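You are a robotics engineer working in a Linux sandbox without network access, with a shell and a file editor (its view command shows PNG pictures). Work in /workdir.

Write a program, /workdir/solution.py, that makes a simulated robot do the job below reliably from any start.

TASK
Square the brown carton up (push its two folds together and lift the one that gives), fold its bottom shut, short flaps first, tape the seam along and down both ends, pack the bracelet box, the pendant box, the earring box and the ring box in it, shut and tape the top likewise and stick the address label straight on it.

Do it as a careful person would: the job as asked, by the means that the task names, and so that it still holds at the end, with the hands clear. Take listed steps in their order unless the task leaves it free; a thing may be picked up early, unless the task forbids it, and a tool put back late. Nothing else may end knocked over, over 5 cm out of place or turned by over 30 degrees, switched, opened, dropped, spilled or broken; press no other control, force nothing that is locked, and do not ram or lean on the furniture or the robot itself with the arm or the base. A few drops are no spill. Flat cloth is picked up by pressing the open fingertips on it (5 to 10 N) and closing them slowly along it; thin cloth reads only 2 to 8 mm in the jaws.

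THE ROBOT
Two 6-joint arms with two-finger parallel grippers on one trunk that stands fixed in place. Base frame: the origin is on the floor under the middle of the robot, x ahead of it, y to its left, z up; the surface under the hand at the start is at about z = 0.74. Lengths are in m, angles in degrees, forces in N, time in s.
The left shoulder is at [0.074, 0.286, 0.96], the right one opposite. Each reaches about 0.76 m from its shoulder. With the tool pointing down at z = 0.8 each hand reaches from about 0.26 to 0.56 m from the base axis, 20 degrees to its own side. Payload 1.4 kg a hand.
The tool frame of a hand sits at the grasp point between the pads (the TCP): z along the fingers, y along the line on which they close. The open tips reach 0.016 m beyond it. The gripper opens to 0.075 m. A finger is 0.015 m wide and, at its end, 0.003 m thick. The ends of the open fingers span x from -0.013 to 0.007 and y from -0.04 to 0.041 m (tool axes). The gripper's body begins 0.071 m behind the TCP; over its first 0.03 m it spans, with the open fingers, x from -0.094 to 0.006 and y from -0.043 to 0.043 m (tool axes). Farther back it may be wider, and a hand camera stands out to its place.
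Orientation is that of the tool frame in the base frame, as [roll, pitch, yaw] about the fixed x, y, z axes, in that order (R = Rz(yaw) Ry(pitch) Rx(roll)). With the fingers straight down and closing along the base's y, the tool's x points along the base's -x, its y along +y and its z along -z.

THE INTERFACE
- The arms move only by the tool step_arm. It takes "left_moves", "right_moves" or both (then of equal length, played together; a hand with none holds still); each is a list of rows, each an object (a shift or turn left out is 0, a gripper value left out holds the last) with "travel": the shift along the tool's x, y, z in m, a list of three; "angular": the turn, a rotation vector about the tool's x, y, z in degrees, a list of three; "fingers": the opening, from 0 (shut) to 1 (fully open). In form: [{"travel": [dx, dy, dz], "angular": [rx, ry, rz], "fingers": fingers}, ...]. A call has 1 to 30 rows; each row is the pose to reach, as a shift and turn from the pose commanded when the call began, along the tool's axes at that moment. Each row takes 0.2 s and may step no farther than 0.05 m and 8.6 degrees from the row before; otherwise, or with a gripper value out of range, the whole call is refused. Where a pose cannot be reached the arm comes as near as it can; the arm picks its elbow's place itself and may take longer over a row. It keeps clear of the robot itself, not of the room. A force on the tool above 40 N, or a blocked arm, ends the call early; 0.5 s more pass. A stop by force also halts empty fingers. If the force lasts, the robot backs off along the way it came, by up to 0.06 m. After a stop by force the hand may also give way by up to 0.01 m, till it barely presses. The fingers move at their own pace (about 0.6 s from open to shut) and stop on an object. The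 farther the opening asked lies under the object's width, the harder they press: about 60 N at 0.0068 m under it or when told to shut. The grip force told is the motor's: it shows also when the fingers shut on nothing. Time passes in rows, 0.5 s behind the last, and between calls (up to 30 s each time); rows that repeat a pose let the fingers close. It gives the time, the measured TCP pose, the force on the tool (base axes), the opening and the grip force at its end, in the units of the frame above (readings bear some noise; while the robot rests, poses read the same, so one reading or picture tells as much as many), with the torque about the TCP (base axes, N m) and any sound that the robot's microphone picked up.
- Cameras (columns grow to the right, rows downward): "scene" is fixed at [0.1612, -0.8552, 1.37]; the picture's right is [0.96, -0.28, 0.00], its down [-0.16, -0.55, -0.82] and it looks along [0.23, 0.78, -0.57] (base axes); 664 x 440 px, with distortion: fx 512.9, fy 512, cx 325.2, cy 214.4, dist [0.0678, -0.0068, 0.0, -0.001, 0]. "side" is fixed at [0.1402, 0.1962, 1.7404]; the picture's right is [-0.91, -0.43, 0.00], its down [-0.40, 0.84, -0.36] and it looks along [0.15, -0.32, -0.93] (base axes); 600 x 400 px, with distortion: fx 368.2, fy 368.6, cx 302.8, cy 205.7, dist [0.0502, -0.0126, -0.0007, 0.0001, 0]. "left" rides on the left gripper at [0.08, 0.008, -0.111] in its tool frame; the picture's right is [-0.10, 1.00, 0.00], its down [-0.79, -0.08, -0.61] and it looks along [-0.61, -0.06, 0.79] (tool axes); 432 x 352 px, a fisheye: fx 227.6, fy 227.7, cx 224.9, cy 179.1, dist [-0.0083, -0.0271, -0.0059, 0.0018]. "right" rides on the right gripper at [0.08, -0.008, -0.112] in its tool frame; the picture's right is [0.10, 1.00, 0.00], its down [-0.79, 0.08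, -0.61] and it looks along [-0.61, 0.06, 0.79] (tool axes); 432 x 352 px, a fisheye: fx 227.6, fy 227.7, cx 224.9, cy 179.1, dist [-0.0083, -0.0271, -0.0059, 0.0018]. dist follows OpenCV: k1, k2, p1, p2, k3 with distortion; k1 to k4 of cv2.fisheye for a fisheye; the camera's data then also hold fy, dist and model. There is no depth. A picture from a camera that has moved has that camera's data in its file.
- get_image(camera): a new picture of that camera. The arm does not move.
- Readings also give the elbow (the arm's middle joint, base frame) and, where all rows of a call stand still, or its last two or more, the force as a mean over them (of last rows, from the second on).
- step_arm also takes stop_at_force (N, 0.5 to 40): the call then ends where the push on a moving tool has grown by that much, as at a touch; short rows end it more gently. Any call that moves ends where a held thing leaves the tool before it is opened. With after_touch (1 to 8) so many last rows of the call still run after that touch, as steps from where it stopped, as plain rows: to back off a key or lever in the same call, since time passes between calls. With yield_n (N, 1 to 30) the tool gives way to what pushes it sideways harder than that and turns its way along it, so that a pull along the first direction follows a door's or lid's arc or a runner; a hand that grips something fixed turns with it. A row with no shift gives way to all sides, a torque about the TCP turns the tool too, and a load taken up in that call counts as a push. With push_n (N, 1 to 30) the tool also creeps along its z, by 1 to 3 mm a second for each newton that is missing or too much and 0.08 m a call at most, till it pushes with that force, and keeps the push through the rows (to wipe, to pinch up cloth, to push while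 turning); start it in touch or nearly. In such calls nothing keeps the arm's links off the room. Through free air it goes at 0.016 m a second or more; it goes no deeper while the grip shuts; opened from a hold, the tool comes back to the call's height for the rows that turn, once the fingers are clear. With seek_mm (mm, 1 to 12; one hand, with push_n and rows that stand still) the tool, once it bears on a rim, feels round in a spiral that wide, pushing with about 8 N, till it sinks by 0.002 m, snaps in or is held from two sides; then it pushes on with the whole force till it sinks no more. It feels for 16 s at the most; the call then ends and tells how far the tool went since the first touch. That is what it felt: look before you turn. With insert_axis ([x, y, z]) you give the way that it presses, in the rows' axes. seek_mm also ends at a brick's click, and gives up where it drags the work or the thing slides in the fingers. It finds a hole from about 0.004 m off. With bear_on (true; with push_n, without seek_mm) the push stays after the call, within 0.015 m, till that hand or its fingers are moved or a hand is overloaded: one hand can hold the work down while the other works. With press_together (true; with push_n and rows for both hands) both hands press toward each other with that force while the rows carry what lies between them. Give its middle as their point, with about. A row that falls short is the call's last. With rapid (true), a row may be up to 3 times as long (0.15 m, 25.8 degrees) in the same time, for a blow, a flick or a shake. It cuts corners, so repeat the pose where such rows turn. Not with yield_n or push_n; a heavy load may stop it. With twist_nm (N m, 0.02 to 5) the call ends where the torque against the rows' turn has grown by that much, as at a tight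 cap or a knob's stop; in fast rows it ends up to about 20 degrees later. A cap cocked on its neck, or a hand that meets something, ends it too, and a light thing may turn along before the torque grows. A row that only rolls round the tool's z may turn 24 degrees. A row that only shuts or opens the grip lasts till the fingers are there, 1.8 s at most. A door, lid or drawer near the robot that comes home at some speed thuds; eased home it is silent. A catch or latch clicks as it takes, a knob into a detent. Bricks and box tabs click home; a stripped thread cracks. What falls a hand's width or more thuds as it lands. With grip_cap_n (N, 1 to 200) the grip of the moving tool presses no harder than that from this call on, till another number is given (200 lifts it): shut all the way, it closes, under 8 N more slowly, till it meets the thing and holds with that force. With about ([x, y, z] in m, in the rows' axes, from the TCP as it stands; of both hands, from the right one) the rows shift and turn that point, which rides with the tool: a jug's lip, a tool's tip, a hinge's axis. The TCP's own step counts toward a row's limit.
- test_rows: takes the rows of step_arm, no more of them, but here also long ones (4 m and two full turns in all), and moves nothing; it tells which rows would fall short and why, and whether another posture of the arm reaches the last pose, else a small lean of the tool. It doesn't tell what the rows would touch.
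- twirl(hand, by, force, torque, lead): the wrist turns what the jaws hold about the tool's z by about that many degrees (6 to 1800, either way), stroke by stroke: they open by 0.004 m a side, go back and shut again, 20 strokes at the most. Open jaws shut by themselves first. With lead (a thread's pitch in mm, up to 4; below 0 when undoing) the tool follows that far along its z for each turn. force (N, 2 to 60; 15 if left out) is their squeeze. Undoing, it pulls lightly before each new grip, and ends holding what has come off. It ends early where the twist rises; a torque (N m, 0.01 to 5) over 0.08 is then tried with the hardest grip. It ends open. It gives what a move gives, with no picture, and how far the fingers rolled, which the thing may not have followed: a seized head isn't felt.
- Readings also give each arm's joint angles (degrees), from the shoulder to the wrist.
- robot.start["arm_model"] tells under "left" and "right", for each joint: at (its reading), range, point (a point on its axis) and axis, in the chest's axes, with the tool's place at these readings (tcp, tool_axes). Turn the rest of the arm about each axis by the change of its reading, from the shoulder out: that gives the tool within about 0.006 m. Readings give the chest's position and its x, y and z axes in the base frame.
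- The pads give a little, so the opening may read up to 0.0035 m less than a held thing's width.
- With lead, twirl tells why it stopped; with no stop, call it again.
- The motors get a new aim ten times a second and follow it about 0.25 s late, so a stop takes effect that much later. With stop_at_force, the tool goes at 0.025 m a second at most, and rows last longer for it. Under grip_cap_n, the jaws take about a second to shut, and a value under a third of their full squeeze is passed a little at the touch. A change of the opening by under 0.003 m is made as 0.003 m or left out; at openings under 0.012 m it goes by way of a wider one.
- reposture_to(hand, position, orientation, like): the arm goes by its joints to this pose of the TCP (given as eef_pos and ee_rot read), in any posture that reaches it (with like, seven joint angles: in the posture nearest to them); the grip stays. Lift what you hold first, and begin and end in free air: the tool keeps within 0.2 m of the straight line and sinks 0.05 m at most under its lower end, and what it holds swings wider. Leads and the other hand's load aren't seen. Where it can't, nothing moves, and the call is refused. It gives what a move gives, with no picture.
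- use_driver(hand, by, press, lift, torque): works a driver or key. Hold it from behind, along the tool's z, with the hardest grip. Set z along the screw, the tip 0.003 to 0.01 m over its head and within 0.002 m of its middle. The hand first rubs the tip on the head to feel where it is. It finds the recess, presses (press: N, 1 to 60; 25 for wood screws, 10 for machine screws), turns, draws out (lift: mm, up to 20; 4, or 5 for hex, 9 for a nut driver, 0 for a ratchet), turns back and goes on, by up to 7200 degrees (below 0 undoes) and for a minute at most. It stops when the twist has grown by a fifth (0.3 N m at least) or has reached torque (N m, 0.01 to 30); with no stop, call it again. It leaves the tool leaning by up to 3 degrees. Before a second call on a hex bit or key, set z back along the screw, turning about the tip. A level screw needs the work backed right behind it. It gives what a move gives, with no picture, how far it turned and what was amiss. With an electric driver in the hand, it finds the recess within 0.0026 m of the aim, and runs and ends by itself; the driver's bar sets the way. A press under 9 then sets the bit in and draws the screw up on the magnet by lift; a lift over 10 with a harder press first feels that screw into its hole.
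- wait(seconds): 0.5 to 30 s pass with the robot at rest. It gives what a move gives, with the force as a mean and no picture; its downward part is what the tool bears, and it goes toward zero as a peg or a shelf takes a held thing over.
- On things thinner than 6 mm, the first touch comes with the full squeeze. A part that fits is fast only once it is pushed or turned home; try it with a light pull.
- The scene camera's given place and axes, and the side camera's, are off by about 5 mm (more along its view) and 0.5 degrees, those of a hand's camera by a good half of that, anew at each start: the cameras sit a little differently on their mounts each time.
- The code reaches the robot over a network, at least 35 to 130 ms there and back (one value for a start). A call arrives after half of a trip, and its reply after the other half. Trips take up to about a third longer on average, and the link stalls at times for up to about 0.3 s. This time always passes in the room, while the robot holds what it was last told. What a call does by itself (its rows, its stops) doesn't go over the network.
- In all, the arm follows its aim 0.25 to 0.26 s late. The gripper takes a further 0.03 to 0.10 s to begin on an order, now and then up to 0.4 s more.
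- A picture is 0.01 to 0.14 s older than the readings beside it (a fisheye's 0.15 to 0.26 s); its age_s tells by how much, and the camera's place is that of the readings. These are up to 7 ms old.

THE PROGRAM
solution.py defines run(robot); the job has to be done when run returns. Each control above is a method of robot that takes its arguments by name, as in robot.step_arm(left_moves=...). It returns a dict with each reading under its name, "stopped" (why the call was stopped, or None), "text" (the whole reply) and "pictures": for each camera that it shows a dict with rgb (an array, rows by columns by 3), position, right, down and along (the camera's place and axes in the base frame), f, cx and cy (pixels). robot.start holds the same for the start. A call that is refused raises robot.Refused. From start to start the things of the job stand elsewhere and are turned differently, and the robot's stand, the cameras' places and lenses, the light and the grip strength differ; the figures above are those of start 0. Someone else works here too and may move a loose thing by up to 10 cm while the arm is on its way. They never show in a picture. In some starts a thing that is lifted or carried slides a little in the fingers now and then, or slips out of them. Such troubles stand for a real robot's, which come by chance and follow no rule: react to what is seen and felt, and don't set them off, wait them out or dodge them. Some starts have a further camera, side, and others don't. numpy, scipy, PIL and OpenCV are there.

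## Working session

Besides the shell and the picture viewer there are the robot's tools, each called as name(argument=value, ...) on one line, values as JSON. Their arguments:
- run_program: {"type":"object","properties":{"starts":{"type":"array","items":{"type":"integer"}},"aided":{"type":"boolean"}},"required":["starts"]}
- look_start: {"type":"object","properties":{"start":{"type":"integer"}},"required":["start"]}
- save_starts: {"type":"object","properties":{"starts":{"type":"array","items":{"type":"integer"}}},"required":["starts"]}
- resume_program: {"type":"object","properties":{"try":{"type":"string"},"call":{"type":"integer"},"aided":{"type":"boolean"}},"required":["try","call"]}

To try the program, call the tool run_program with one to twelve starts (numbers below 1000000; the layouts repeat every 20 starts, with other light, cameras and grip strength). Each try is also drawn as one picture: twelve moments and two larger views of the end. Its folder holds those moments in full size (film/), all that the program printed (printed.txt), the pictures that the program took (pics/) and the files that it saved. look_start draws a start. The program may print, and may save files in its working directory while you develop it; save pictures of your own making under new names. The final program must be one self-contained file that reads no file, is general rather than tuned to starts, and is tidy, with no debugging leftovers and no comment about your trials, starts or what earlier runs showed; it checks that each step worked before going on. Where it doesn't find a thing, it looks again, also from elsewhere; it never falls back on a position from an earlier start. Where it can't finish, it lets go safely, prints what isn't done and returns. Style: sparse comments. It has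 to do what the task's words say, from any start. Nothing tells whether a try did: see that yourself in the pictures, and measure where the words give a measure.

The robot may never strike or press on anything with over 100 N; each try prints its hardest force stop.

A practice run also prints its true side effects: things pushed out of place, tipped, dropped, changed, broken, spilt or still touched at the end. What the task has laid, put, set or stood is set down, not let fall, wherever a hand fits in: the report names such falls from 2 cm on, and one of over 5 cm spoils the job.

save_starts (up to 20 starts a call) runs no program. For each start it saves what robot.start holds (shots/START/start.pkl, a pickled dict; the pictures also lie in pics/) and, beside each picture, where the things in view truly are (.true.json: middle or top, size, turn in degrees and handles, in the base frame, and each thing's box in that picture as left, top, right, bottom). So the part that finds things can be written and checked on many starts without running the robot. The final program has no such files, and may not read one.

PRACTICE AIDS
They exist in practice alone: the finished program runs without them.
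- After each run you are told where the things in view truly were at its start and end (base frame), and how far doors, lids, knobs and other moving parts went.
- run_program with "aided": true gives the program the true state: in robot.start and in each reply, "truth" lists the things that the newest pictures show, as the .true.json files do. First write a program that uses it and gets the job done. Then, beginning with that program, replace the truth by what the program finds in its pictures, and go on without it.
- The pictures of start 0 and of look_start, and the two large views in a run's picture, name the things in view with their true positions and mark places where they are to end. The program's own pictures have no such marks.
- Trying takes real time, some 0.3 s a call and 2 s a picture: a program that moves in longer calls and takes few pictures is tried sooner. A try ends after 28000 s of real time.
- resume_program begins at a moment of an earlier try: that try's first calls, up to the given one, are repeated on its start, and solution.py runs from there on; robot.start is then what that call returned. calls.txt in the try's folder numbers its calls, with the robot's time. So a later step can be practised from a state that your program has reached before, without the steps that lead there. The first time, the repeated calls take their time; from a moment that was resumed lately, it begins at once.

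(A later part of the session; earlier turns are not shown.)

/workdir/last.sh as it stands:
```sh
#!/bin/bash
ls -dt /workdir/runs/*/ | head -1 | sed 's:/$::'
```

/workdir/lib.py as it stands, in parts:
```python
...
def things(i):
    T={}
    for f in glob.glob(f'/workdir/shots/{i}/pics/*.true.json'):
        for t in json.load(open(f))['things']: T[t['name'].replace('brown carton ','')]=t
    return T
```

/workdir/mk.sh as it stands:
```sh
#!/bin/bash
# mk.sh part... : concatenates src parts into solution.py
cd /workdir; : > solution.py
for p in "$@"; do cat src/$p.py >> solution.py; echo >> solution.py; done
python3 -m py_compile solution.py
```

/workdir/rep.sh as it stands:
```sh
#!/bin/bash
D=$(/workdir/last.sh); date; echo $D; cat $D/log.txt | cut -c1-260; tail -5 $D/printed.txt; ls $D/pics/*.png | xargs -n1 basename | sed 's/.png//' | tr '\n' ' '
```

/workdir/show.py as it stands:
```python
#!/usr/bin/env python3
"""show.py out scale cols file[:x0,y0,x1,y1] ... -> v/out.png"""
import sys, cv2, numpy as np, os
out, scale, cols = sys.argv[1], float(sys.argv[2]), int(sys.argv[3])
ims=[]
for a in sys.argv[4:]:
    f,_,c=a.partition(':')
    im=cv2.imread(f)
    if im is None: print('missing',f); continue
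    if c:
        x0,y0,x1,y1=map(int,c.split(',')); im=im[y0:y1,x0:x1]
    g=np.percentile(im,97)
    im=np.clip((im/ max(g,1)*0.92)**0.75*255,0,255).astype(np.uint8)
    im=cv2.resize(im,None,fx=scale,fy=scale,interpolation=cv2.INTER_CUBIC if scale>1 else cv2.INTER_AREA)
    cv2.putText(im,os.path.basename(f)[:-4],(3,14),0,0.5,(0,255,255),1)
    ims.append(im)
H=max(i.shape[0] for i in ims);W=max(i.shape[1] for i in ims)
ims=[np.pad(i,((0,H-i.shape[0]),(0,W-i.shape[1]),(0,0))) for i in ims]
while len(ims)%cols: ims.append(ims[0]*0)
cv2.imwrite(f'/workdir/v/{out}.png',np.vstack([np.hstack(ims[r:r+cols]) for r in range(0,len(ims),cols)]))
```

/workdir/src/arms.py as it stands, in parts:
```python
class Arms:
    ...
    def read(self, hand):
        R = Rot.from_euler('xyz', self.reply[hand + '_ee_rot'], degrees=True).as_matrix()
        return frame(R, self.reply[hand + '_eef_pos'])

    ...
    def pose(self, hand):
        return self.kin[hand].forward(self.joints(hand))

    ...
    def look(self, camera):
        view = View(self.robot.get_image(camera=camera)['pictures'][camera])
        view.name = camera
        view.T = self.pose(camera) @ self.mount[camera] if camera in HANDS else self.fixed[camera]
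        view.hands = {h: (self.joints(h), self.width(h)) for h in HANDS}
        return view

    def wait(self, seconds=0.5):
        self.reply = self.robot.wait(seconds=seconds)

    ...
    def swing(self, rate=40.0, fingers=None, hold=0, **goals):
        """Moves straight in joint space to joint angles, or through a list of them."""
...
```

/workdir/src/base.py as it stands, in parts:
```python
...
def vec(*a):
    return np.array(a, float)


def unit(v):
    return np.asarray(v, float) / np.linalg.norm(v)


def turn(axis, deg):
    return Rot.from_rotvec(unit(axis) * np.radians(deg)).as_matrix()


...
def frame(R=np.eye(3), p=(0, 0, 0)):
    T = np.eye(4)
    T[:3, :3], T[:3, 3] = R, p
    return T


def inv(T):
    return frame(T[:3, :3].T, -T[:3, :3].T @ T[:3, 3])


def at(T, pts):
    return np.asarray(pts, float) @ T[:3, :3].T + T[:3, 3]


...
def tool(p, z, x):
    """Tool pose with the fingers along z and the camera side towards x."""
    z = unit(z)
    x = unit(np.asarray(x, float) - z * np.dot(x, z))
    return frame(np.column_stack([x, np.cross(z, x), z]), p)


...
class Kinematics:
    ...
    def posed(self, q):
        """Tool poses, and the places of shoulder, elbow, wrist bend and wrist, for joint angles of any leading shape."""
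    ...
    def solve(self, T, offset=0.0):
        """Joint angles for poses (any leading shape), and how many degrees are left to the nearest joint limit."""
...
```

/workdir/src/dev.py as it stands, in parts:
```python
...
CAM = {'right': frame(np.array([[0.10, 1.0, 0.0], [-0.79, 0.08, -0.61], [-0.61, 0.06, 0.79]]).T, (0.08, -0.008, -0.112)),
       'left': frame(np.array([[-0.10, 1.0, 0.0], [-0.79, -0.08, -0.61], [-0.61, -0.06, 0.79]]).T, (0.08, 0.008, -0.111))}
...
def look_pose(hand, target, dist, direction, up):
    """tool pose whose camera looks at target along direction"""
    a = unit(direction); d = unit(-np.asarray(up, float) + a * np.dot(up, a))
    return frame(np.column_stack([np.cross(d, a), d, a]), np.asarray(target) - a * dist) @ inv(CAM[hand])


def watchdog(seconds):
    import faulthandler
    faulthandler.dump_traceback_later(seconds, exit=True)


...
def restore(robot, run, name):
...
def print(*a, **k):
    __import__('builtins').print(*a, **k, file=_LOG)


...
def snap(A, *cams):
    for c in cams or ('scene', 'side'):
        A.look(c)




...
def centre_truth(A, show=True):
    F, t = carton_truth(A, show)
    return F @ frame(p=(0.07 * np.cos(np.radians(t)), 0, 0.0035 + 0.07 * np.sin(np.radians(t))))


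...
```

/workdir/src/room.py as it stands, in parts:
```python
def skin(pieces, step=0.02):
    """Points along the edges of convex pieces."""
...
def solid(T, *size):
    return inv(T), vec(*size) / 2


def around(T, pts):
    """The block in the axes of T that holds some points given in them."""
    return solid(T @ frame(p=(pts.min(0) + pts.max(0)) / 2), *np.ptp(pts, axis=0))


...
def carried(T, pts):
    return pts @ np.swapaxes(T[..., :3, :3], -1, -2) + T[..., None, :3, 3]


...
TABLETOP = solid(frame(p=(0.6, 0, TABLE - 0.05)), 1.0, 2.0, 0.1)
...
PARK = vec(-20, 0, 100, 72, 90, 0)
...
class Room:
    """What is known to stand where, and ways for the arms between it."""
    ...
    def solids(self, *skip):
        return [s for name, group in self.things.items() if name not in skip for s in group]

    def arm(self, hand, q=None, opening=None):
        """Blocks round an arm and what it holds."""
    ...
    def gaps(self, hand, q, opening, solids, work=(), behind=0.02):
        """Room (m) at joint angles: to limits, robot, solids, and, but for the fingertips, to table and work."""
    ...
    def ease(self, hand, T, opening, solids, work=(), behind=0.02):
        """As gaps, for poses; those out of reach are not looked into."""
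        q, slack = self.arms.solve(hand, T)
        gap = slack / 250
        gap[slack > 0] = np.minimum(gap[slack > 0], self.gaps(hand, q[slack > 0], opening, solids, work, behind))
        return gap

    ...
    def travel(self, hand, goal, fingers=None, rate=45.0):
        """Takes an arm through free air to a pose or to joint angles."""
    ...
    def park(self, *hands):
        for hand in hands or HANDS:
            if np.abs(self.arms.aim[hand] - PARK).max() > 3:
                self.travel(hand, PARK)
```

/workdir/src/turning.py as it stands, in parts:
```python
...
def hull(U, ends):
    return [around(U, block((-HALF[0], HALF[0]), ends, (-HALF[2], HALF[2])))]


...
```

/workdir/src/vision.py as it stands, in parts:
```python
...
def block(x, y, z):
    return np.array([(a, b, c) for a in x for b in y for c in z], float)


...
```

```bash
cd /workdir
sed -n '/^ROLLER/,$p' runs/032_start17/solution.py; echo ------; sed -n '/^def run/,$p' runs/029_start17/solution.py; ls runs/029_start17/pics/*.png runs/032_start17/pics/*.png | xargs -n1 basename | tr '\n' ' '; ls v
```

```text
ROLLER=vec(0.141,-0.05,0)
def gun_pose(c,s,p,gam):
    g=np.radians(gam); x=s*np.cos(g)+Z*np.sin(g); y=s*np.sin(g)-Z*np.cos(g)
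    R=np.column_stack([x,y,np.cross(x,y)]); return frame(R,c+s*p[0]+Z*p[1]-R@ROLLER)
G=tool((-0.05,-0.018,-0.002),turn(Y,-18)@-Z,X)
def run(robot):
    watchdog(900)
    A,e=restore(robot,'029_start17','gun'); F=e['F']
    A.load['right']=(6.5,at(inv(G),(0.03,0,0)))
    A.swing(left=PARK['left'])
    s=turn(Z,90)@X
    def step(tag,p,gam,f=0,speed=0.05,hold=2):
        A.go(right=gun_pose(c,s,p,gam)@G,speed=speed,spin=20,hold=hold,push=dict(right=-Z*f)); st(A,tag,['right'])
        g=A.pose('right')@inv(G); r=at(g,ROLLER)-c; print('      roller',np.round([r@s*1000,r[2]*1000],1),'tilt',np.degrees(g[2,2]).round(1),(A.aim['right']-A.joints('right')).round(1))
    for x,gam,f in ((0.478,-100,18),(0.478,-135,14),(0.478,-65,14),(0.375,-110,14)):
        c=vec(x,-0.2,0.751)
        step('near',(-0.04,0.03),gam,speed=0.12)
        step('down',(-0.04,0.012),gam,f,hold=6)
        step('roll',(0.05,0.012),gam,f,speed=0.03)
        snap(A,'scene')
        step('lift',(0.07,0.04),gam,0)
        snap(A,'scene')

------
def run(robot):
    watchdog(900)
    A,e=restore(robot,'026_start17','cal'); F=e['F']
    gun=frame(turn(Z,21),(0.519,-0.479,0.769))@frame(p=(-0.05,-0.018,0))@frame(turn(Z,10))@frame(p=(0.05,0.018,0))
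    T=gun@G; print(A.solve('right',T))
    above=shifted(T,-T[:3,2]*0.1)
    A.swing(right=A.solve('right',shifted(above,Z*0.04))[0],fingers=0.06,hold=1); st(A,'above'); snap(A,'right')
    A.go(right=[above,T],speed=0.1,hold=1); st(A,'at'); snap(A,'right')
    A.grip('right',0); st(A,'grip'); gun_truth(A)
    A.go(right=shifted(T,Z*0.1),speed=0.08,hold=2); st(A,'lift'); print(A.aim['right']-A.joints('right'),A.reply['right_moment']); snap(A,'side','right'); A.wait(); gun_truth(A)
    A.load['right']=(4.0,at(inv(G),(0.03,0,0)))
    A.go(right=shifted(T,Z*0.16),speed=0.08,hold=2); st(A,'lift2'); print(A.aim['right']-A.joints('right'),A.reply['right_moment'])
    c=vec(0.47,-0.25,0.751); s=turn(Z,100)@X
    up=gun_pose(c,s,(-0.06,0.08),-100)@G; print(A.solve('right',up))
    A.swing(right=A.solve('right',up)[0],rate=25,hold=2); st(A,'up'); print(A.aim['right']-A.joints('right'),A.reply['right_moment'])
    A.swing(left=A.solve('left',look_pose('left',c+vec(0,-0.0,0.06),0.3,(0.6,-1,-0.3),-Z))[0],hold=1); snap(A,'scene','side','left','right'); A.wait(); gun_truth(A)
    checkpoint(A,'gun',F=F)

047_right.png 049_right.png 053_side.png 054_right.png 062_scene.png 063_side.png 064_left.png 065_right.png 076_scene.png 078_scene.png 083_scene.png 085_scene.png 090_scene.png 092_scene.png 097_scene.png 099_scene.png a.png
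all_scene0.png
all_scene1.png
all_side0.png
all_side1.png
board.png
m.png
s0_left.png
s0_right.png
s0_scene.png
s0_side.png
```

```bash
cd /workdir; ./show.py a 2.5 2 runs/029_start17/pics/064_left.png:60,30,380,300 runs/029_start17/pics/062_scene.png:200,100,520,370 runs/029_start17/pics/047_right.png:60,30,380,300 runs/029_start17/pics/054_right.png:60,30,380,300
```

```text
(no output)
```

View /workdir/v/a.png

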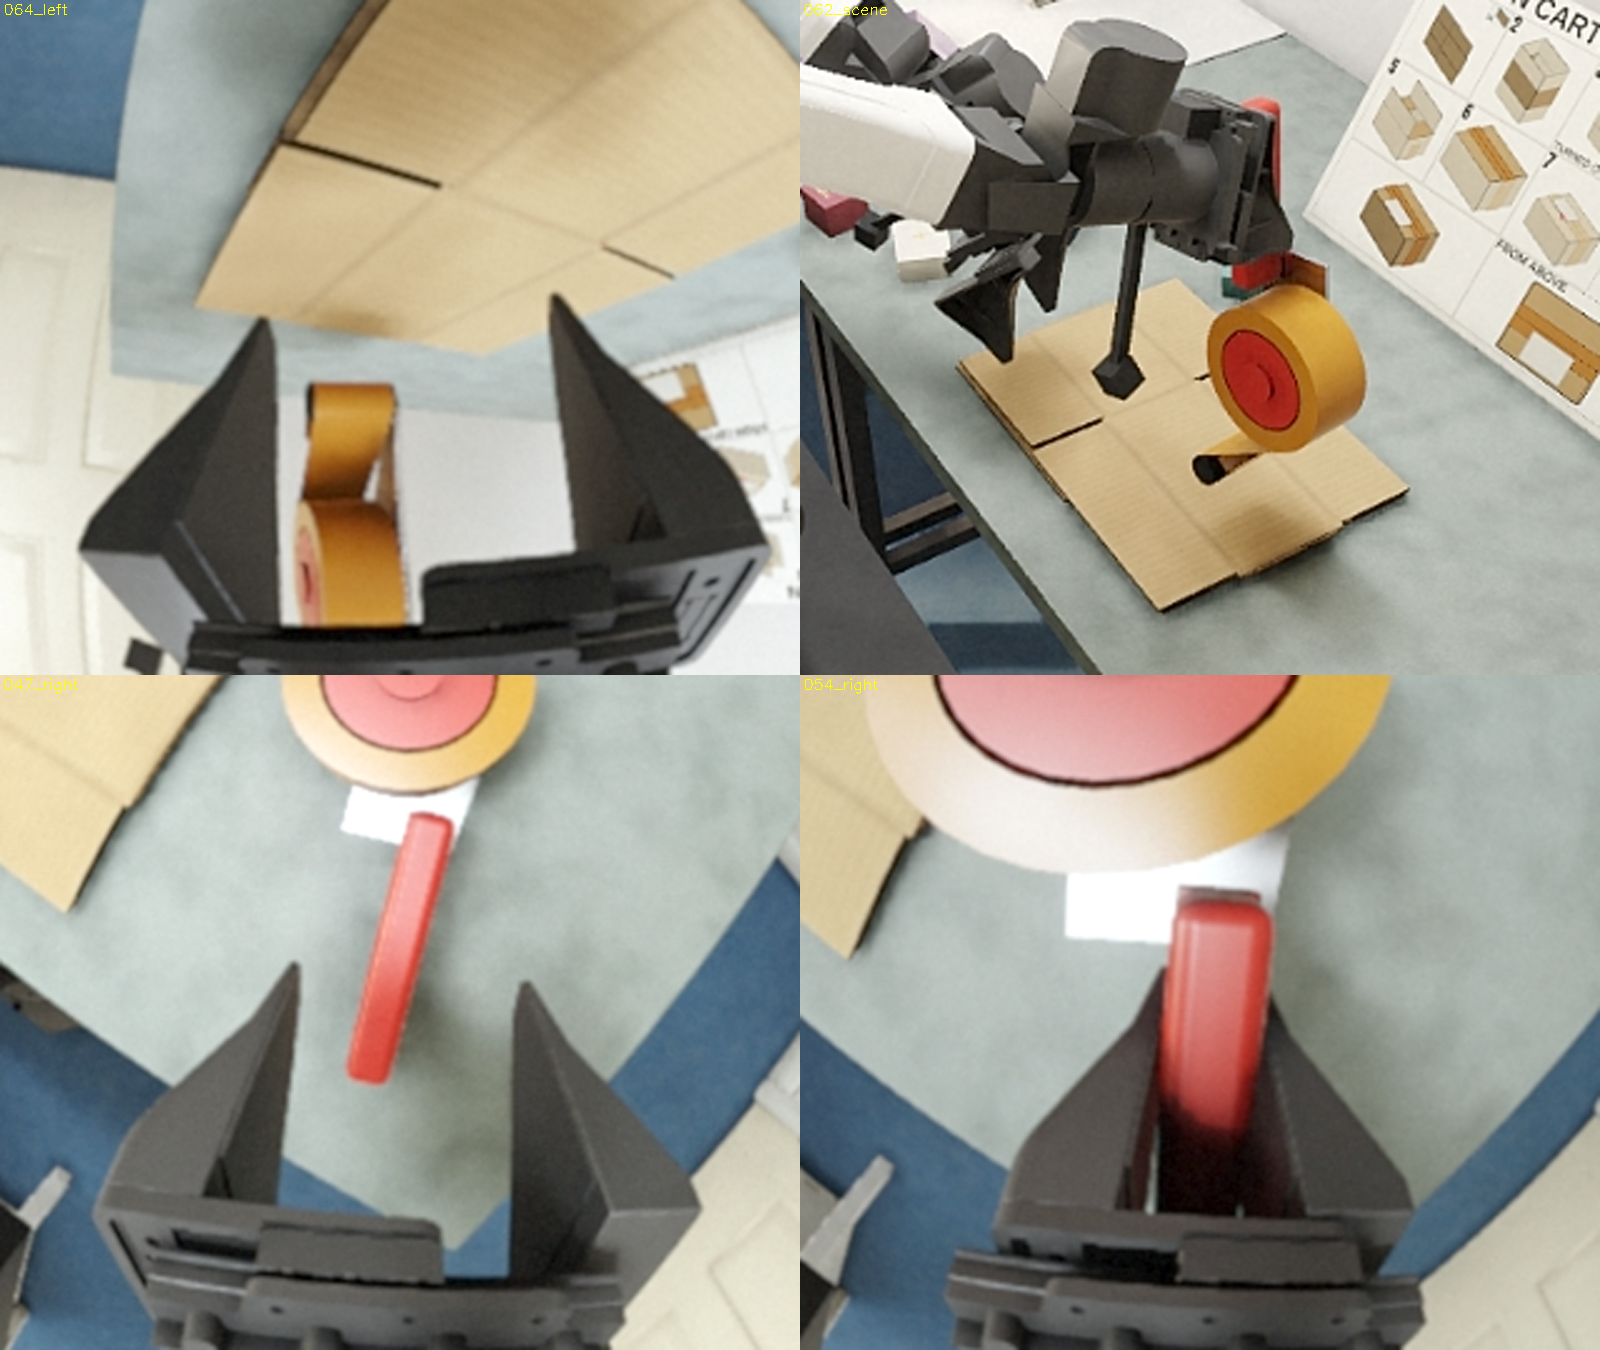

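View /workdir/v/board.png

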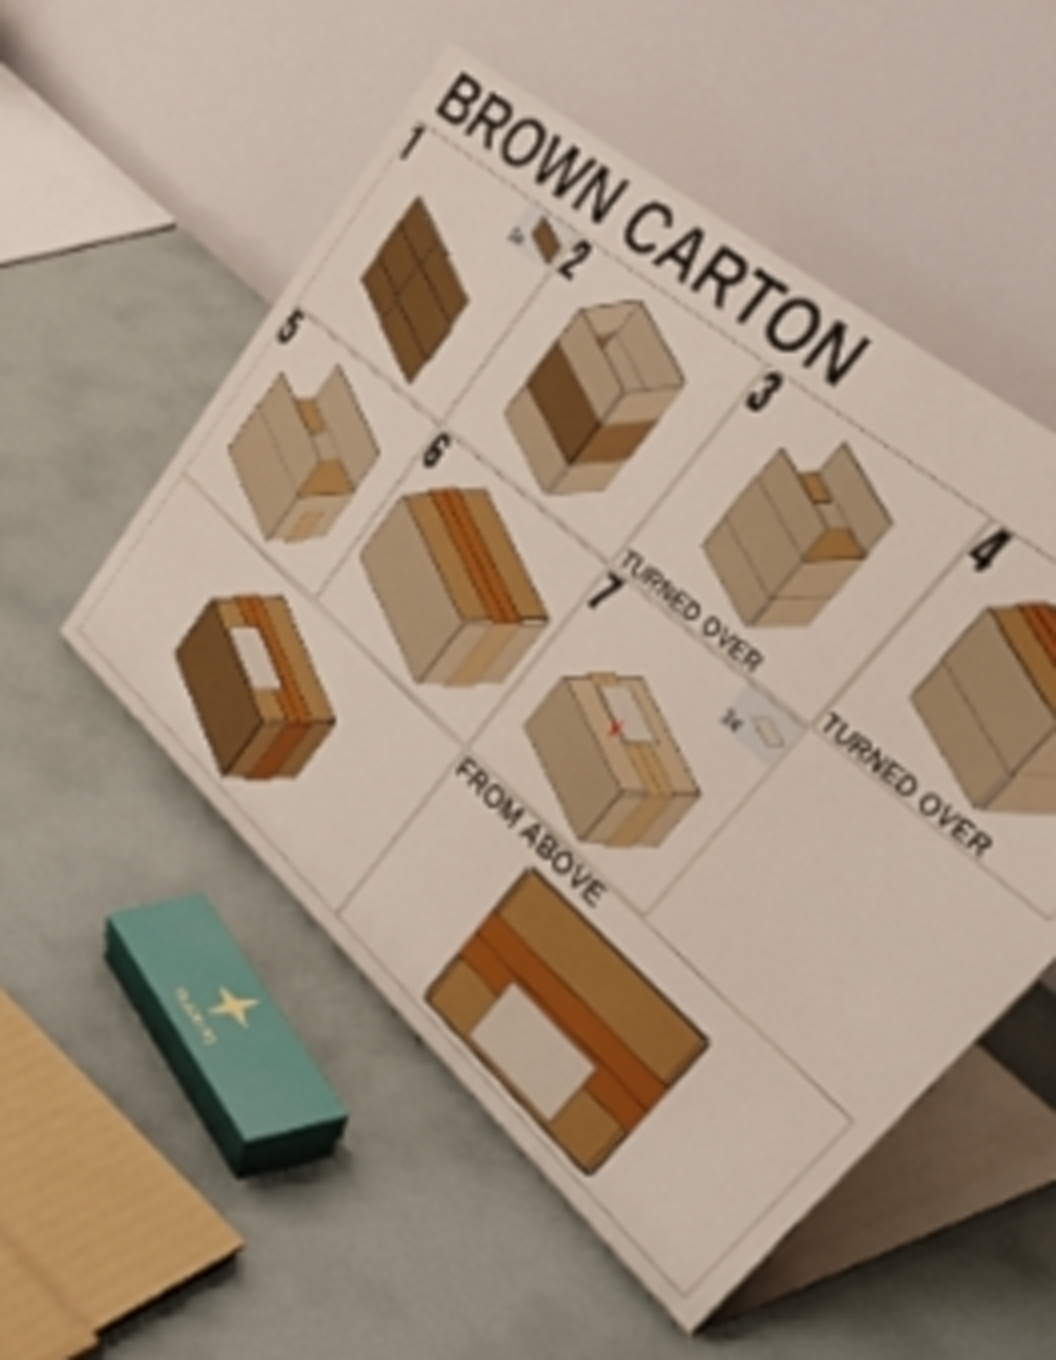

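```bash
cd /workdir; cat > src/x.py <<'EOF'
def run(robot):
    watchdog(900)
    A,e=restore(robot,'042_start17','long'); snap(A,'side'); room=Room(A)
    room.things['carton']=hull(centre_truth(A),(-0.12,0.12))
    gun=A.M@frame(turn(Z,21),(0.509,-0.485,0.769))
    room.things['gun']=[solid(gun,0.31,0.13,0.06)]
    target=at(gun,(0.125,-0.04,0.0))
    for el,az,d in ((88,0,0.17),(65,0,0.17),(45,40,0.17),(45,-40,0.17),(35,70,0.18),(35,-70,0.18)):
        best=None
        for da in (0,-10,10,-20,20):
          for roll in range(0,360,20):
            a=turn(Z,21+az+da)@turn(Y,el)@X
            up=turn(a,roll)@turn(Z,21+az+da)@Y
            T=look_pose('right',target,d,a,up)
            g=room.ease('right',T[None],0.075,room.solids())[0]-abs(da)/2000
            if best is None or g>best[0]: best=(g,T)
        print(el,az,best[0])
        if best[0]>0.004:
            room.travel('right',best[1],0.075); A.wait(); v=A.look('right'); _pk.dump((v.T,gun),open(f'view{A.robot.calls}.pkl','wb'))
    room.park()
EOF
./mk.sh base arms vision survey room carton turning folding dev x
```

```text
(no output)
```

resume_program(try="042_start17", call=178, aided=true)

```text
start 17: the program ran to its end; ended at 300 s after 1 calls; force stops 0; side effects: none; picture: runs/043_start17/film.png
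truly, at the start (base frame, m): brown carton middle [0.468, -0.131, 0.742], turned -91.0 degrees; bracelet box middle [0.666, -0.05, 0.753], turned 44.0 degrees; brown carton inside top [0.426, -0.131, 0.813], turned -91.0 degrees; pendant box middle [0.543, 0.116, 0.755], turned 130.0 degrees; earring box middle [0.398, 0.126, 0.754], turned -22.0 degrees; ring box middle [0.356, 0.236, 0.759], turned -83.0 degrees; address label middle [0.639, 0.101, 0.815], turned -88.0 degrees; brown carton front bottom flap middle [0.384, -0.13, 0.742], turned to 0.0 degrees (shut 90.0, open 0.0); brown carton left bottom flap middle [0.389, -0.1, 0.748], turned to 0.0 degrees (shut 90.0, open 0.0); brown carton back bottom flap middle [0.382, -0.27, 0.751], turned to 0.0 degrees (shut 90.0, open 0.0); care box middle [0.475, 0.455, 0.755], turned -90.0 degrees; brown carton left wall middle [0.469, -0.101, 0.748], turned to 2.0 degrees (shut 90.0, open 0.0); brown carton right bottom flap middle [0.386, -0.3, 0.744], turned to -0.0 degrees (shut 90.0, open 0.0); brown carton back wall middle [0.466, -0.271, 0.751], turned to 178.0 degrees (shut 90.0, open 0.0); brown carton right wall middle [0.466, -0.302, 0.744], turned to 2.0 degrees (shut 90.0, open 0.0); brown carton left top flap middle [0.549, -0.103, 0.748], turned to 0.0 degrees (shut 90.0, open 0.0)
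truly, at the end (base frame, m): brown carton middle [0.337, -0.181, 0.859], turned -63.0 degrees; bracelet box middle [0.666, -0.05, 0.753], turned 44.0 degrees; brown carton inside top [0.401, -0.148, 0.901], turned -63.0 degrees; pendant box middle [0.543, 0.116, 0.755], turned 130.0 degrees; earring box middle [0.398, 0.126, 0.754], turned -22.0 degrees; ring box middle [0.356, 0.236, 0.759], turned -83.0 degrees; address label middle [0.639, 0.101, 0.815], turned -88.0 degrees; brown carton front bottom flap middle [0.353, -0.173, 0.938], turned to 29.2 degrees (shut 90.0, open 0.0); brown carton right bottom flap middle [0.433, -0.208, 0.904], turned to 89.4 degrees (shut 90.0, open 0.0); brown carton right wall middle [0.448, -0.241, 0.859], turned to 88.1 degrees (shut 90.0, open 0.0); care box middle [0.475, 0.455, 0.755], turned -90.0 degrees; brown carton right top flap middle [0.448, -0.241, 0.779], turned to -0.0 degrees (shut 90.0, open 0.0); brown carton front top flap middle [0.337, -0.181, 0.775], turned to 0.5 degrees (shut 90.0, open 0.0); brown carton back bottom flap middle [0.45, -0.128, 0.937], turned to 32.7 degrees (shut 90.0, open 0.0); brown carton left bottom flap middle [0.371, -0.092, 0.905], turned to 87.0 degrees (shut 90.0, open 0.0); red tape gun middle [0.509, -0.485, 0.769], turned 21.0 degrees
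truly, parts that move: brown carton front bottom flap turns from 90 (shut) to 0 (open) degrees: 0 at the start, -0.4 to 61.7 on the way, 29.2 at the end; brown carton left bottom flap turns from 90 (shut) to 0 (open) degrees: 0 at the start, 0 to 144.1 on the way, 87 at the end; brown carton back bottom flap turns from 90 (shut) to 0 (open) degrees: 0 at the start, -0.6 to 67.3 on the way, 32.7 at the end; brown carton left wall turns from 90 (shut) to 0 (open) degrees: 2 at the start, 2 to 91.3 on the way, 88.1 at the end; brown carton right bottom flap turns from 90 (shut) to 0 (open) degrees: -0 at the start, -0 to 148.3 on the way, 89.4 at the end; brown carton back wall turns from 90 (shut) to 0 (open) degrees: 178 at the start, 88.7 to 178 on the way, 91.9 at the end; brown carton right wall turns from 90 (shut) to 0 (open) degrees: 2 at the start, 2 to 91.3 on the way, 88.1 at the end; brown carton left top flap turns from 90 (shut) to 0 (open) degrees: 0 at the start, 0 to 0 on the way, -0 at the end
```

```bash
cd /workdir; ./rep.sh | grep -v route; D=$(./last.sh); ./show.py a 2.6 3 $(for f in $D/pics/*right.png; do echo $f:100,60,340,290; done)
```

```text
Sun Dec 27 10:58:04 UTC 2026
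/workdir/runs/043_start17
    carton c[ 0.412 -0.144  0.859] rpy[-90.2  -0.  -62. ] skew 88 bot[29.2, 89.4, 32.7, 87.0] top[0.5, -0.0, nan, nan] n8 err0.7
88 0 -0.01765353625677199
65 0 -0.020471983255475664
45 40 -0.007454016840510974
45 -40 -0.02081872673015707
35 70 -0.029298399091771045
35 -70 -0.006067136930594729
221_side 
missing /workdir/runs/043_start17/pics/*right.png[ WARN:0@0.007] global loadsave.cpp:275 findDecoder imread_('/workdir/runs/043_start17/pics/*right.png'): can't open/read file: check file path/integrity
Traceback (most recent call last):
  File "/workdir/./show.py", line 17, in <module>
    H=max(i.shape[0] for i in ims);W=max(i.shape[1] for i in ims)
ValueError: max() iterable argument is empty
```

View /workdir/v/a.png

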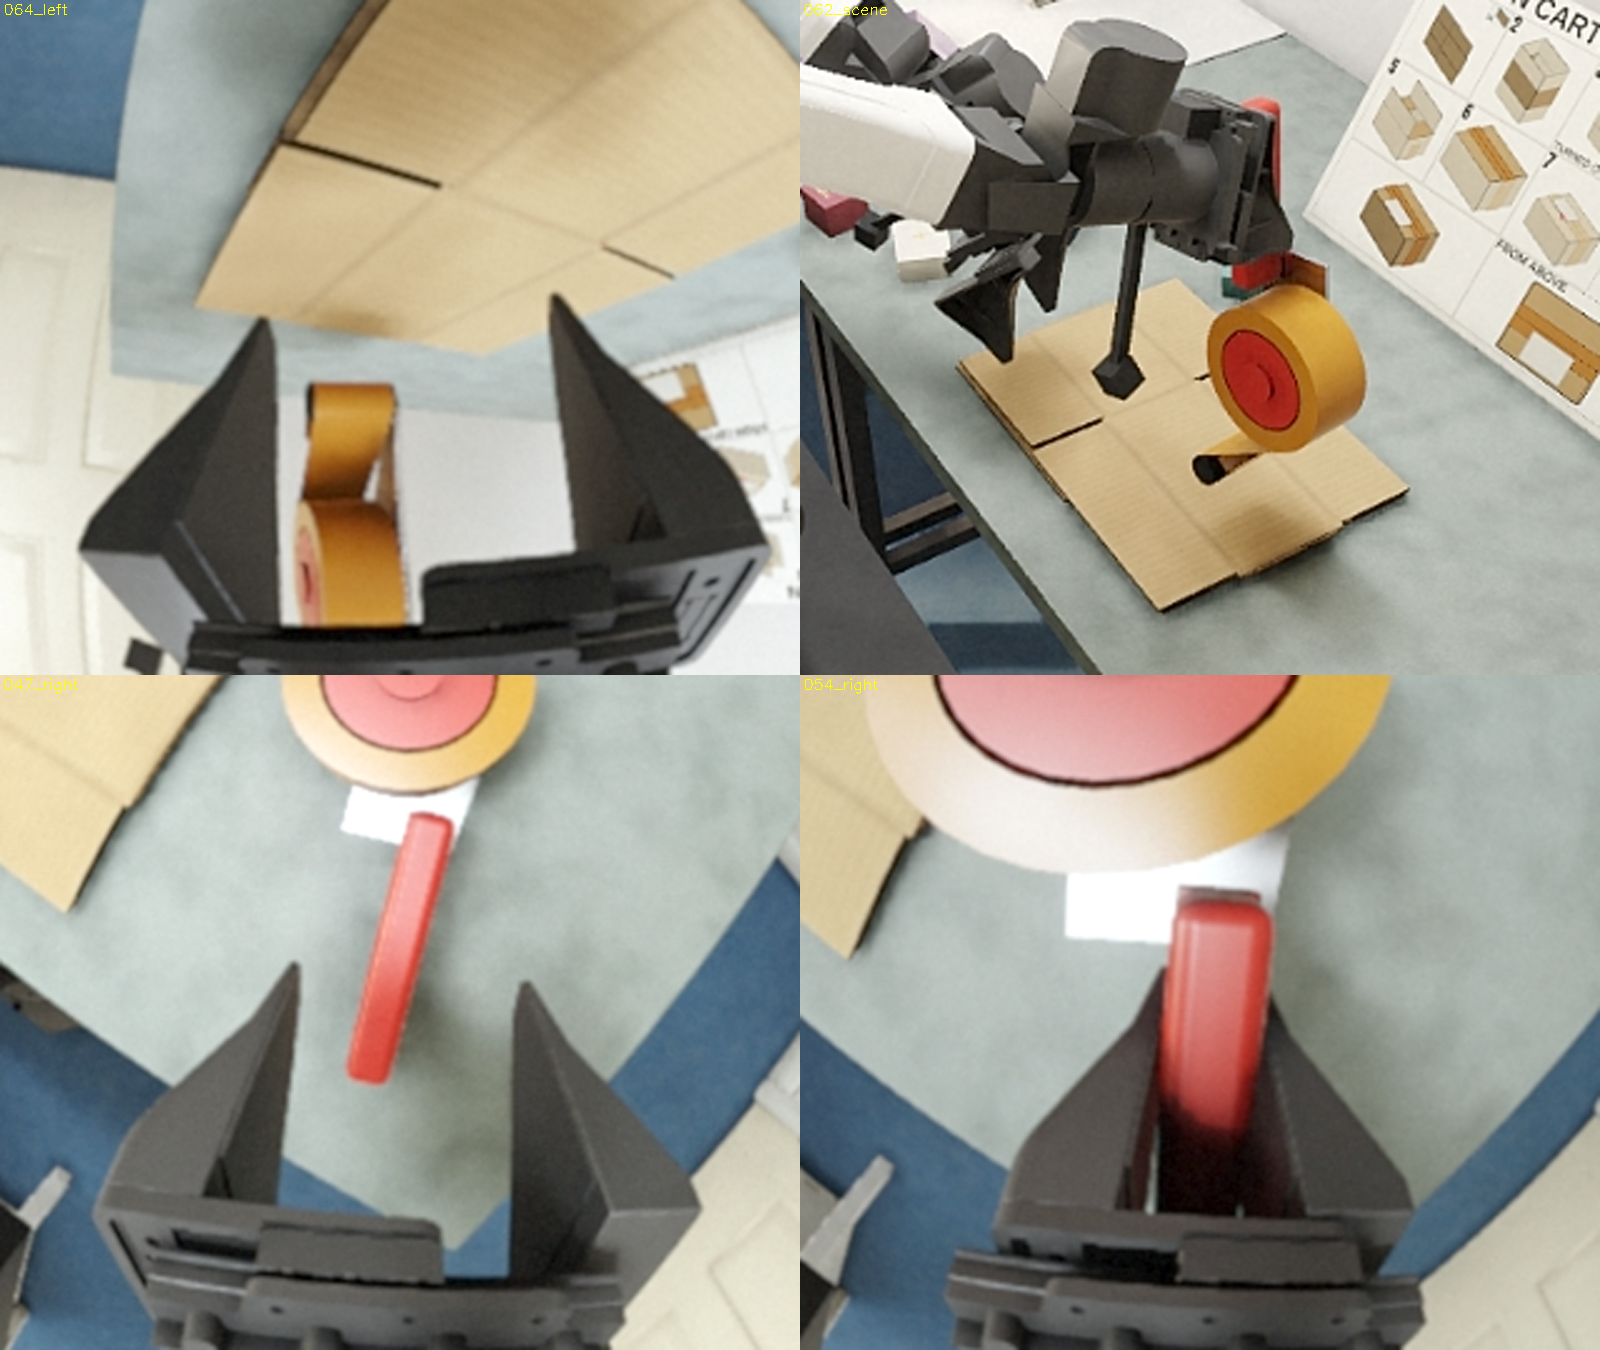

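```bash
cd /workdir; cat > t.py <<'EOF'
exec(open('lib.py').read())
for i in range(20):
    t=things(i).get('red tape gun'); c=things(i).get('brown carton')
    P(i, t and (t['centre'],t['yaw']), c and (c['centre'],c['yaw']))
EOF
python3 t.py; ls runs/00[1-4]*/pics/*.png | tr '\n' ' ' | cut -c1-1500
```

```text
0 None ([0.32, -0.175, 0.742], -82.0)
1 None ([0.479, -0.097, 0.742], -118.0)
2 None ([0.318, -0.079, 0.742], -108.0)
3 None ([0.355, -0.157, 0.742], -97.0)
4 None ([0.361, -0.134, 0.742], -99.0)
5 None None
6 None None
7 None ([0.339, -0.139, 0.742], -98.0)
8 None ([0.415, -0.17, 0.742], -90.0)
9 None None
10 None None
11 None ([0.415, -0.17, 0.742], -90.0)
12 None ([0.398, -0.075, 0.742], -79.0)
13 None ([0.315, -0.07, 0.742], -90.0)
14 None ([0.332, -0.198, 0.742], -88.0)
15 None ([0.374, -0.056, 0.742], -87.0)
16 None ([0.365, -0.17, 0.742], -90.0)
17 None ([0.468, -0.131, 0.742], -91.0)
18 None None
19 None ([0.449, -0.116, 0.742], -83.0)
runs/002_start0/pics/000_left.png runs/002_start0/pics/000_right.png runs/002_start0/pics/000_scene.png runs/002_start0/pics/000_side.png runs/002_start0/pics/003_right.png runs/002_start0/pics/004_scene.png runs/002_start0/pics/005_side.png runs/002_start0/pics/007_right.png runs/003_start0/pics/000_left.png runs/003_start0/pics/000_right.png runs/003_start0/pics/000_scene.png runs/003_start0/pics/000_side.png runs/003_start0/pics/002_right.png runs/003_start0/pics/004_right.png runs/003_start0/pics/007_right.png runs/003_start0/pics/009_right.png runs/003_start0/pics/011_right.png runs/003_start0/pics/014_left.png runs/003_start0/pics/016_left.png runs/004_start13/pics/000_left.png runs/004_start13/pics/000_right.png runs/004_start13/pics/000_scene.png runs/004_start13/pics/000_side.png runs/004_start13/pics/004_right.png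 runs/004_start13/pics/006_right.png runs/004_start13/pics/008_right.png runs/004_start13/pics/011_right.png runs/004_start13/pics/013_right.png runs/004_start13/pics/015_right.png runs/004_start13/pics/018_right.png runs/004_start13/pics/020_right.png runs/004_start13/pics/022_right.png runs/004_start13/pics/025_right.png runs/004_start13/pics/027_right.png runs/004_start13/pics/029_right.png runs/004_start13/pics/032_right.png runs/004_start13/pics/034_right.png runs/004_start13/pics/036_right.png runs/004_start13/pics/039_right.png runs/004_start13/pics/041_right.png runs/004_start13/pics/043_right.png runs/004_start13/pics/046_right.png runs/004_start13
```

```bash
cd /workdir; ./show.py a 1.0 4 runs/003_start0/pics/0{02,04,07,09,11}_right.png runs/002_start0/pics/00{3,7}_right.png runs/004_start13/pics/0{04,11,18,25,32}_right.png
```

```text
(no output)
```

View /workdir/v/a.png

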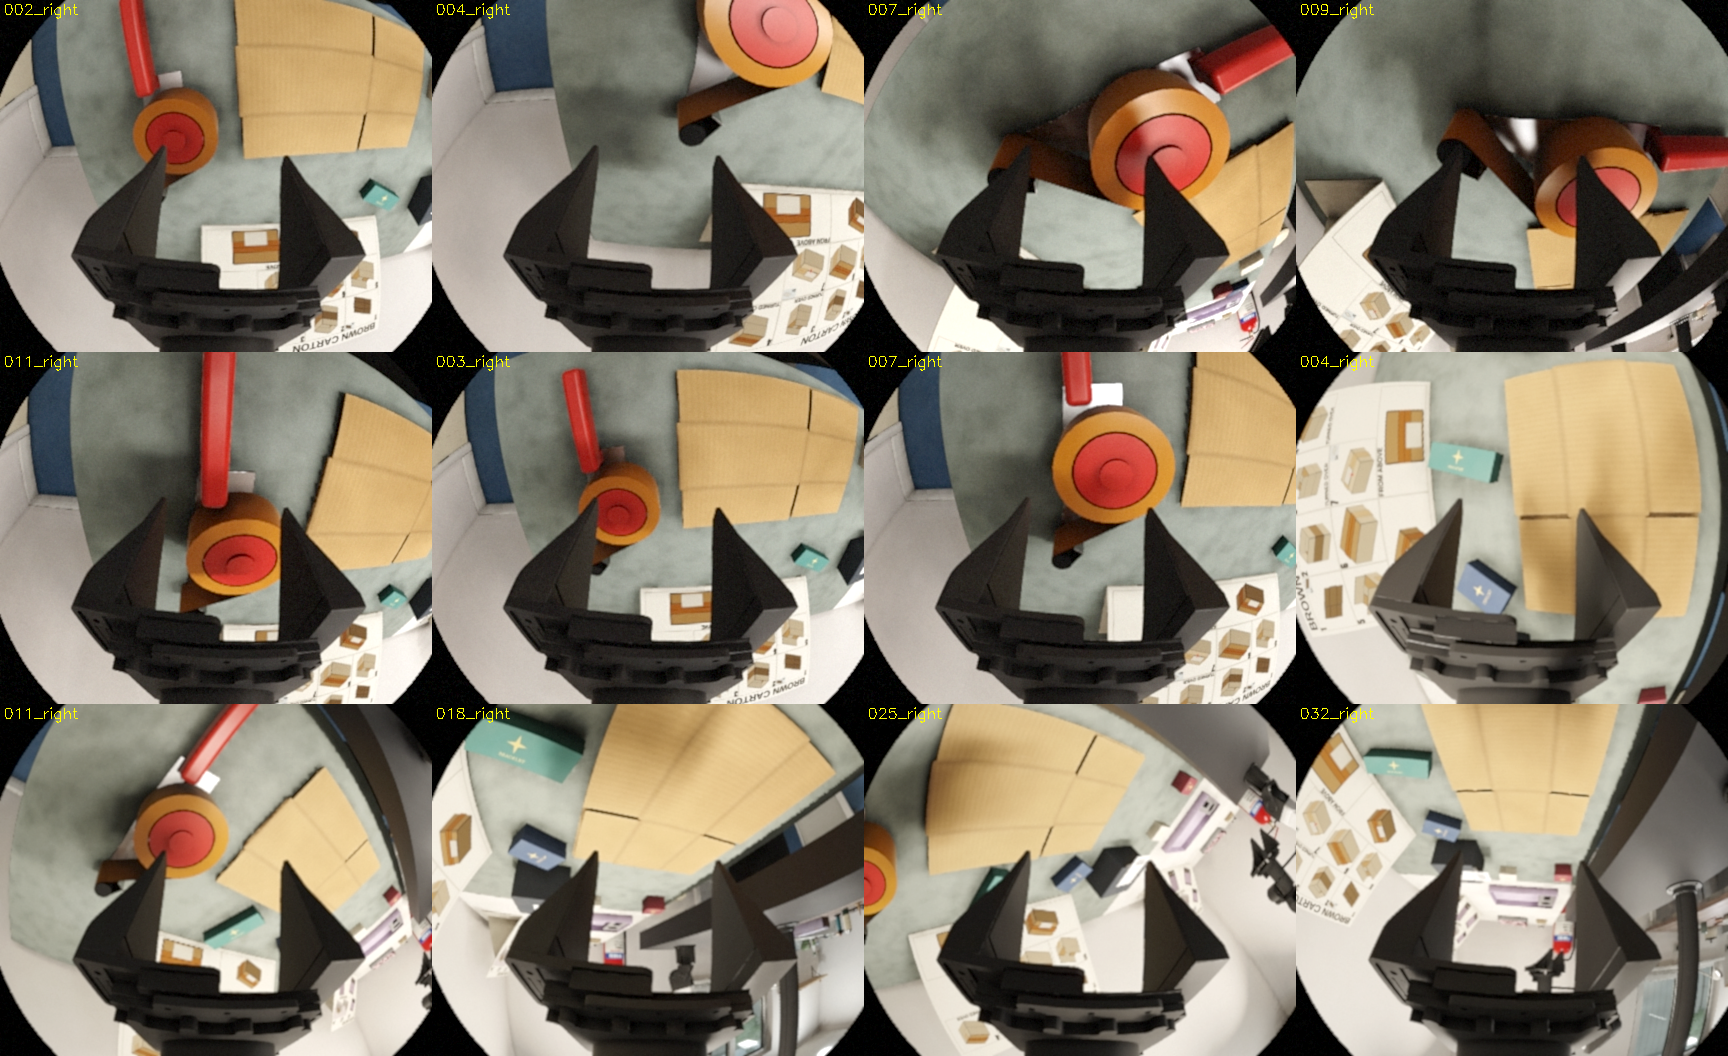

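```bash
cd /workdir; cat > src/taping.py <<'EOF'
ROLLER = vec(0.141, -0.05, 0)
G = tool((-0.05, -0.018, -0.002), turn(Y, -18) @ -Z, X)
GUN = np.vstack([skin([block((-0.153, -0.033), (-0.027, -0.009), (-0.015, 0.015))]),
                 skin([block((0.128, 0.154), (-0.063, -0.02), (-0.029, 0.029))]),
                 [(0.033 + 0.055 * np.cos(t), 0.0075 + 0.055 * np.sin(t), z) for t in np.radians(np.arange(0, 360, 20)) for z in (-0.029, 0, 0.029)]])


def gun_pose(c, s, p, gam):
    g = np.radians(gam)
    x, y = s * np.cos(g) + Z * np.sin(g), s * np.sin(g) - Z * np.cos(g)
    R = np.column_stack([x, y, np.cross(x, y)])
    return frame(R, c + s * p[0] + Z * p[1] - R @ ROLLER)
EOF
cat > src/x.py <<'EOF'
def run(robot):
    watchdog(900)
    A,e=restore(robot,'029_start17','gun'); room=Room(A)
    A.load['right']=(6.5,at(inv(G),(0.03,0,0))); room.held['right']=at(inv(G),GUN)
    A.swing(left=PARK)
    rng=np.random.default_rng(0)
    for d in ((0,0,-1),(-0.5,-0.5,-0.7),(-0.7,-0.7,0),(-1,0,0),(-0.1,-1,-0.2),(-0.5,-0.3,0.8),(-0.5,0.8,-0.3)):
        best=None
        qs=rng.uniform((-50,0,50,0,30,-100),(10,50,130,80,150,100),(1500,6))
        Ts=A.kin['right'].posed(qs)[0]; g=Ts@inv(G); nose=carried(g,vec(0.135,-0.04,0)[None])[:,0]
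        ok=(nose[:,2]>0.9)&(nose[:,2]<1.1)&(nose[:,0]<0.5)&(nose[:,0]>0.25)&(abs(nose[:,1]+0.0)<0.15)
        ok[ok]=room.gaps('right',qs[ok],0.03,[TABLETOP])>0.04
        for q,gg,n in list(zip(qs[ok],g[ok],nose[ok]))[:150]:
            a=gg[:3,:3]@unit(d); u=unit(np.cross(a,(0.1,0.2,1)))
            Ls=np.array([look_pose('left',n,0.13,a,turn(a,r)@u)@frame(p=CAM['left'][:3,3])@frame(turn(CAM['left'][:3,0],-30))@frame(p=-CAM['left'][:3,3]) for r in range(0,360,30)])
            if A.solve('left',Ls)[1].max()<3: continue
            gp=room.ease('left',Ls,0.075,room.arm('right',q,0.03)[:-5]+room.arm('right',q,0.03)[-4:]+[around(gg,GUN)])
            if best is None or gp.max()>best[0]: best=(gp.max(),q,Ls[gp.argmax()])
        print(d,best and best[0])
        if best and best[0]>0.008:
            try:
                room.travel('right',best[1]); room.travel('left',best[2],0.075); A.wait(); v=A.look('left')
                _pk.dump((v.T,A.pose('right')@inv(G)),open(f'view{A.robot.calls}.pkl','wb')); room.park('left')
            except Failed as f: print(f)
EOF
./mk.sh base arms vision survey room carton turning folding taping dev x
```

```text
(no output)
```

resume_program(try="029_start17", call=53, aided=true)

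```text
start 17: the program ran to its end; ended at 194 s after 38 calls; force stops 0; side effects: parcel gun is still touched; picture: runs/044_start17/film.png
truly, at the start (base frame, m): brown carton middle [0.468, -0.131, 0.742], turned -91.0 degrees; bracelet box middle [0.666, -0.05, 0.753], turned 44.0 degrees; brown carton inside top [0.426, -0.131, 0.813], turned -91.0 degrees; pendant box middle [0.543, 0.116, 0.755], turned 130.0 degrees; earring box middle [0.398, 0.126, 0.754], turned -22.0 degrees; ring box middle [0.356, 0.236, 0.759], turned -83.0 degrees; address label middle [0.639, 0.101, 0.815], turned -88.0 degrees; brown carton front bottom flap middle [0.384, -0.13, 0.742], turned to 0.0 degrees (shut 90.0, open 0.0); brown carton left bottom flap middle [0.389, -0.1, 0.748], turned to 0.0 degrees (shut 90.0, open 0.0); brown carton back bottom flap middle [0.382, -0.27, 0.751], turned to 0.0 degrees (shut 90.0, open 0.0); care box middle [0.475, 0.455, 0.755], turned -90.0 degrees; brown carton left wall middle [0.469, -0.101, 0.748], turned to 2.0 degrees (shut 90.0, open 0.0); brown carton right bottom flap middle [0.386, -0.3, 0.744], turned to -0.0 degrees (shut 90.0, open 0.0); brown carton back wall middle [0.466, -0.271, 0.751], turned to 178.0 degrees (shut 90.0, open 0.0); brown carton right wall middle [0.466, -0.302, 0.744], turned to 2.0 degrees (shut 90.0, open 0.0); brown carton left top flap middle [0.549, -0.103, 0.748], turned to 0.0 degrees (shut 90.0, open 0.0)
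truly, at the end (base frame, m): brown carton middle [0.468, -0.131, 0.742], turned -91.0 degrees; bracelet box middle [0.666, -0.05, 0.753], turned 44.0 degrees; brown carton inside top [0.426, -0.131, 0.813], turned -91.0 degrees; pendant box middle [0.543, 0.116, 0.755], turned 130.0 degrees; earring box middle [0.398, 0.126, 0.754], turned -22.0 degrees; ring box middle [0.356, 0.236, 0.759], turned -83.0 degrees; address label middle [0.639, 0.101, 0.815], turned -88.0 degrees; red tape gun middle [0.379, -0.139, 0.909], turned 117.0 degrees; brown carton front bottom flap middle [0.384, -0.13, 0.742], turned to 0.0 degrees (shut 90.0, open 0.0); brown carton left bottom flap middle [0.389, -0.1, 0.748], turned to 0.0 degrees (shut 90.0, open 0.0); brown carton left wall middle [0.469, -0.101, 0.748], turned to 2.0 degrees (shut 90.0, open 0.0); brown carton back bottom flap middle [0.382, -0.27, 0.751], turned to 0.0 degrees (shut 90.0, open 0.0); brown carton back wall middle [0.466, -0.271, 0.751], turned to 178.0 degrees (shut 90.0, open 0.0); brown carton right bottom flap middle [0.386, -0.3, 0.744], turned to -0.0 degrees (shut 90.0, open 0.0); brown carton right wall middle [0.466, -0.302, 0.744], turned to 2.0 degrees (shut 90.0, open 0.0); brown carton front top flap middle [0.552, -0.133, 0.742], turned to 0.0 degrees (shut 90.0, open 0.0)
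truly, parts that move: brown carton front bottom flap turns from 90 (shut) to 0 (open) degrees: 0 at the start, 0 to 0 on the way, 0 at the end; brown carton left bottom flap turns from 90 (shut) to 0 (open) degrees: 0 at the start, 0 to 0 on the way, 0 at the end; brown carton back bottom flap turns from 90 (shut) to 0 (open) degrees: 0 at the start, 0 to 0 on the way, 0 at the end; brown carton left wall turns from 90 (shut) to 0 (open) degrees: 2 at the start, 2 to 2 on the way, 2 at the end; brown carton right bottom flap turns from 90 (shut) to 0 (open) degrees: -0 at the start, -0 to -0 on the way, -0 at the end; brown carton back wall turns from 90 (shut) to 0 (open) degrees: 178 at the start, 178 to 178 on the way, 178 at the end; brown carton right wall turns from 90 (shut) to 0 (open) degrees: 2 at the start, 2 to 2 on the way, 2 at the end; brown carton left top flap turns from 90 (shut) to 0 (open) degrees: 0 at the start, 0 to 0 on the way, 0 at the end
```

```bash
cd /workdir; ./rep.sh | grep -v route; D=$(./last.sh); ./show.py a 1.5 3 $D/pics/*left.png
```

```text
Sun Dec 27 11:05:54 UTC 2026
/workdir/runs/044_start17
(0, 0, -1) 0.04281164257887115
(-0.5, -0.5, -0.7) 0.033959273344804315
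(-0.7, -0.7, 0) 0.03463069524591059
(-1, 0, 0) 0.03981123684733762
(-0.1, -1, -0.2) 0.018572644285340348
(-0.5, -0.3, 0.8) 0.03581672365641669
(-0.5, 0.8, -0.3) 0.03215050529691635
073_left 080_left 086_left 093_left 099_left 107_left 114_left 
```

```bash
cd /workdir; D=$(./last.sh); ./show.py a 1.9 3 $(for f in $D/pics/*left.png; do echo $f:70,0,380,260; done)
```

```text
(no output)
```

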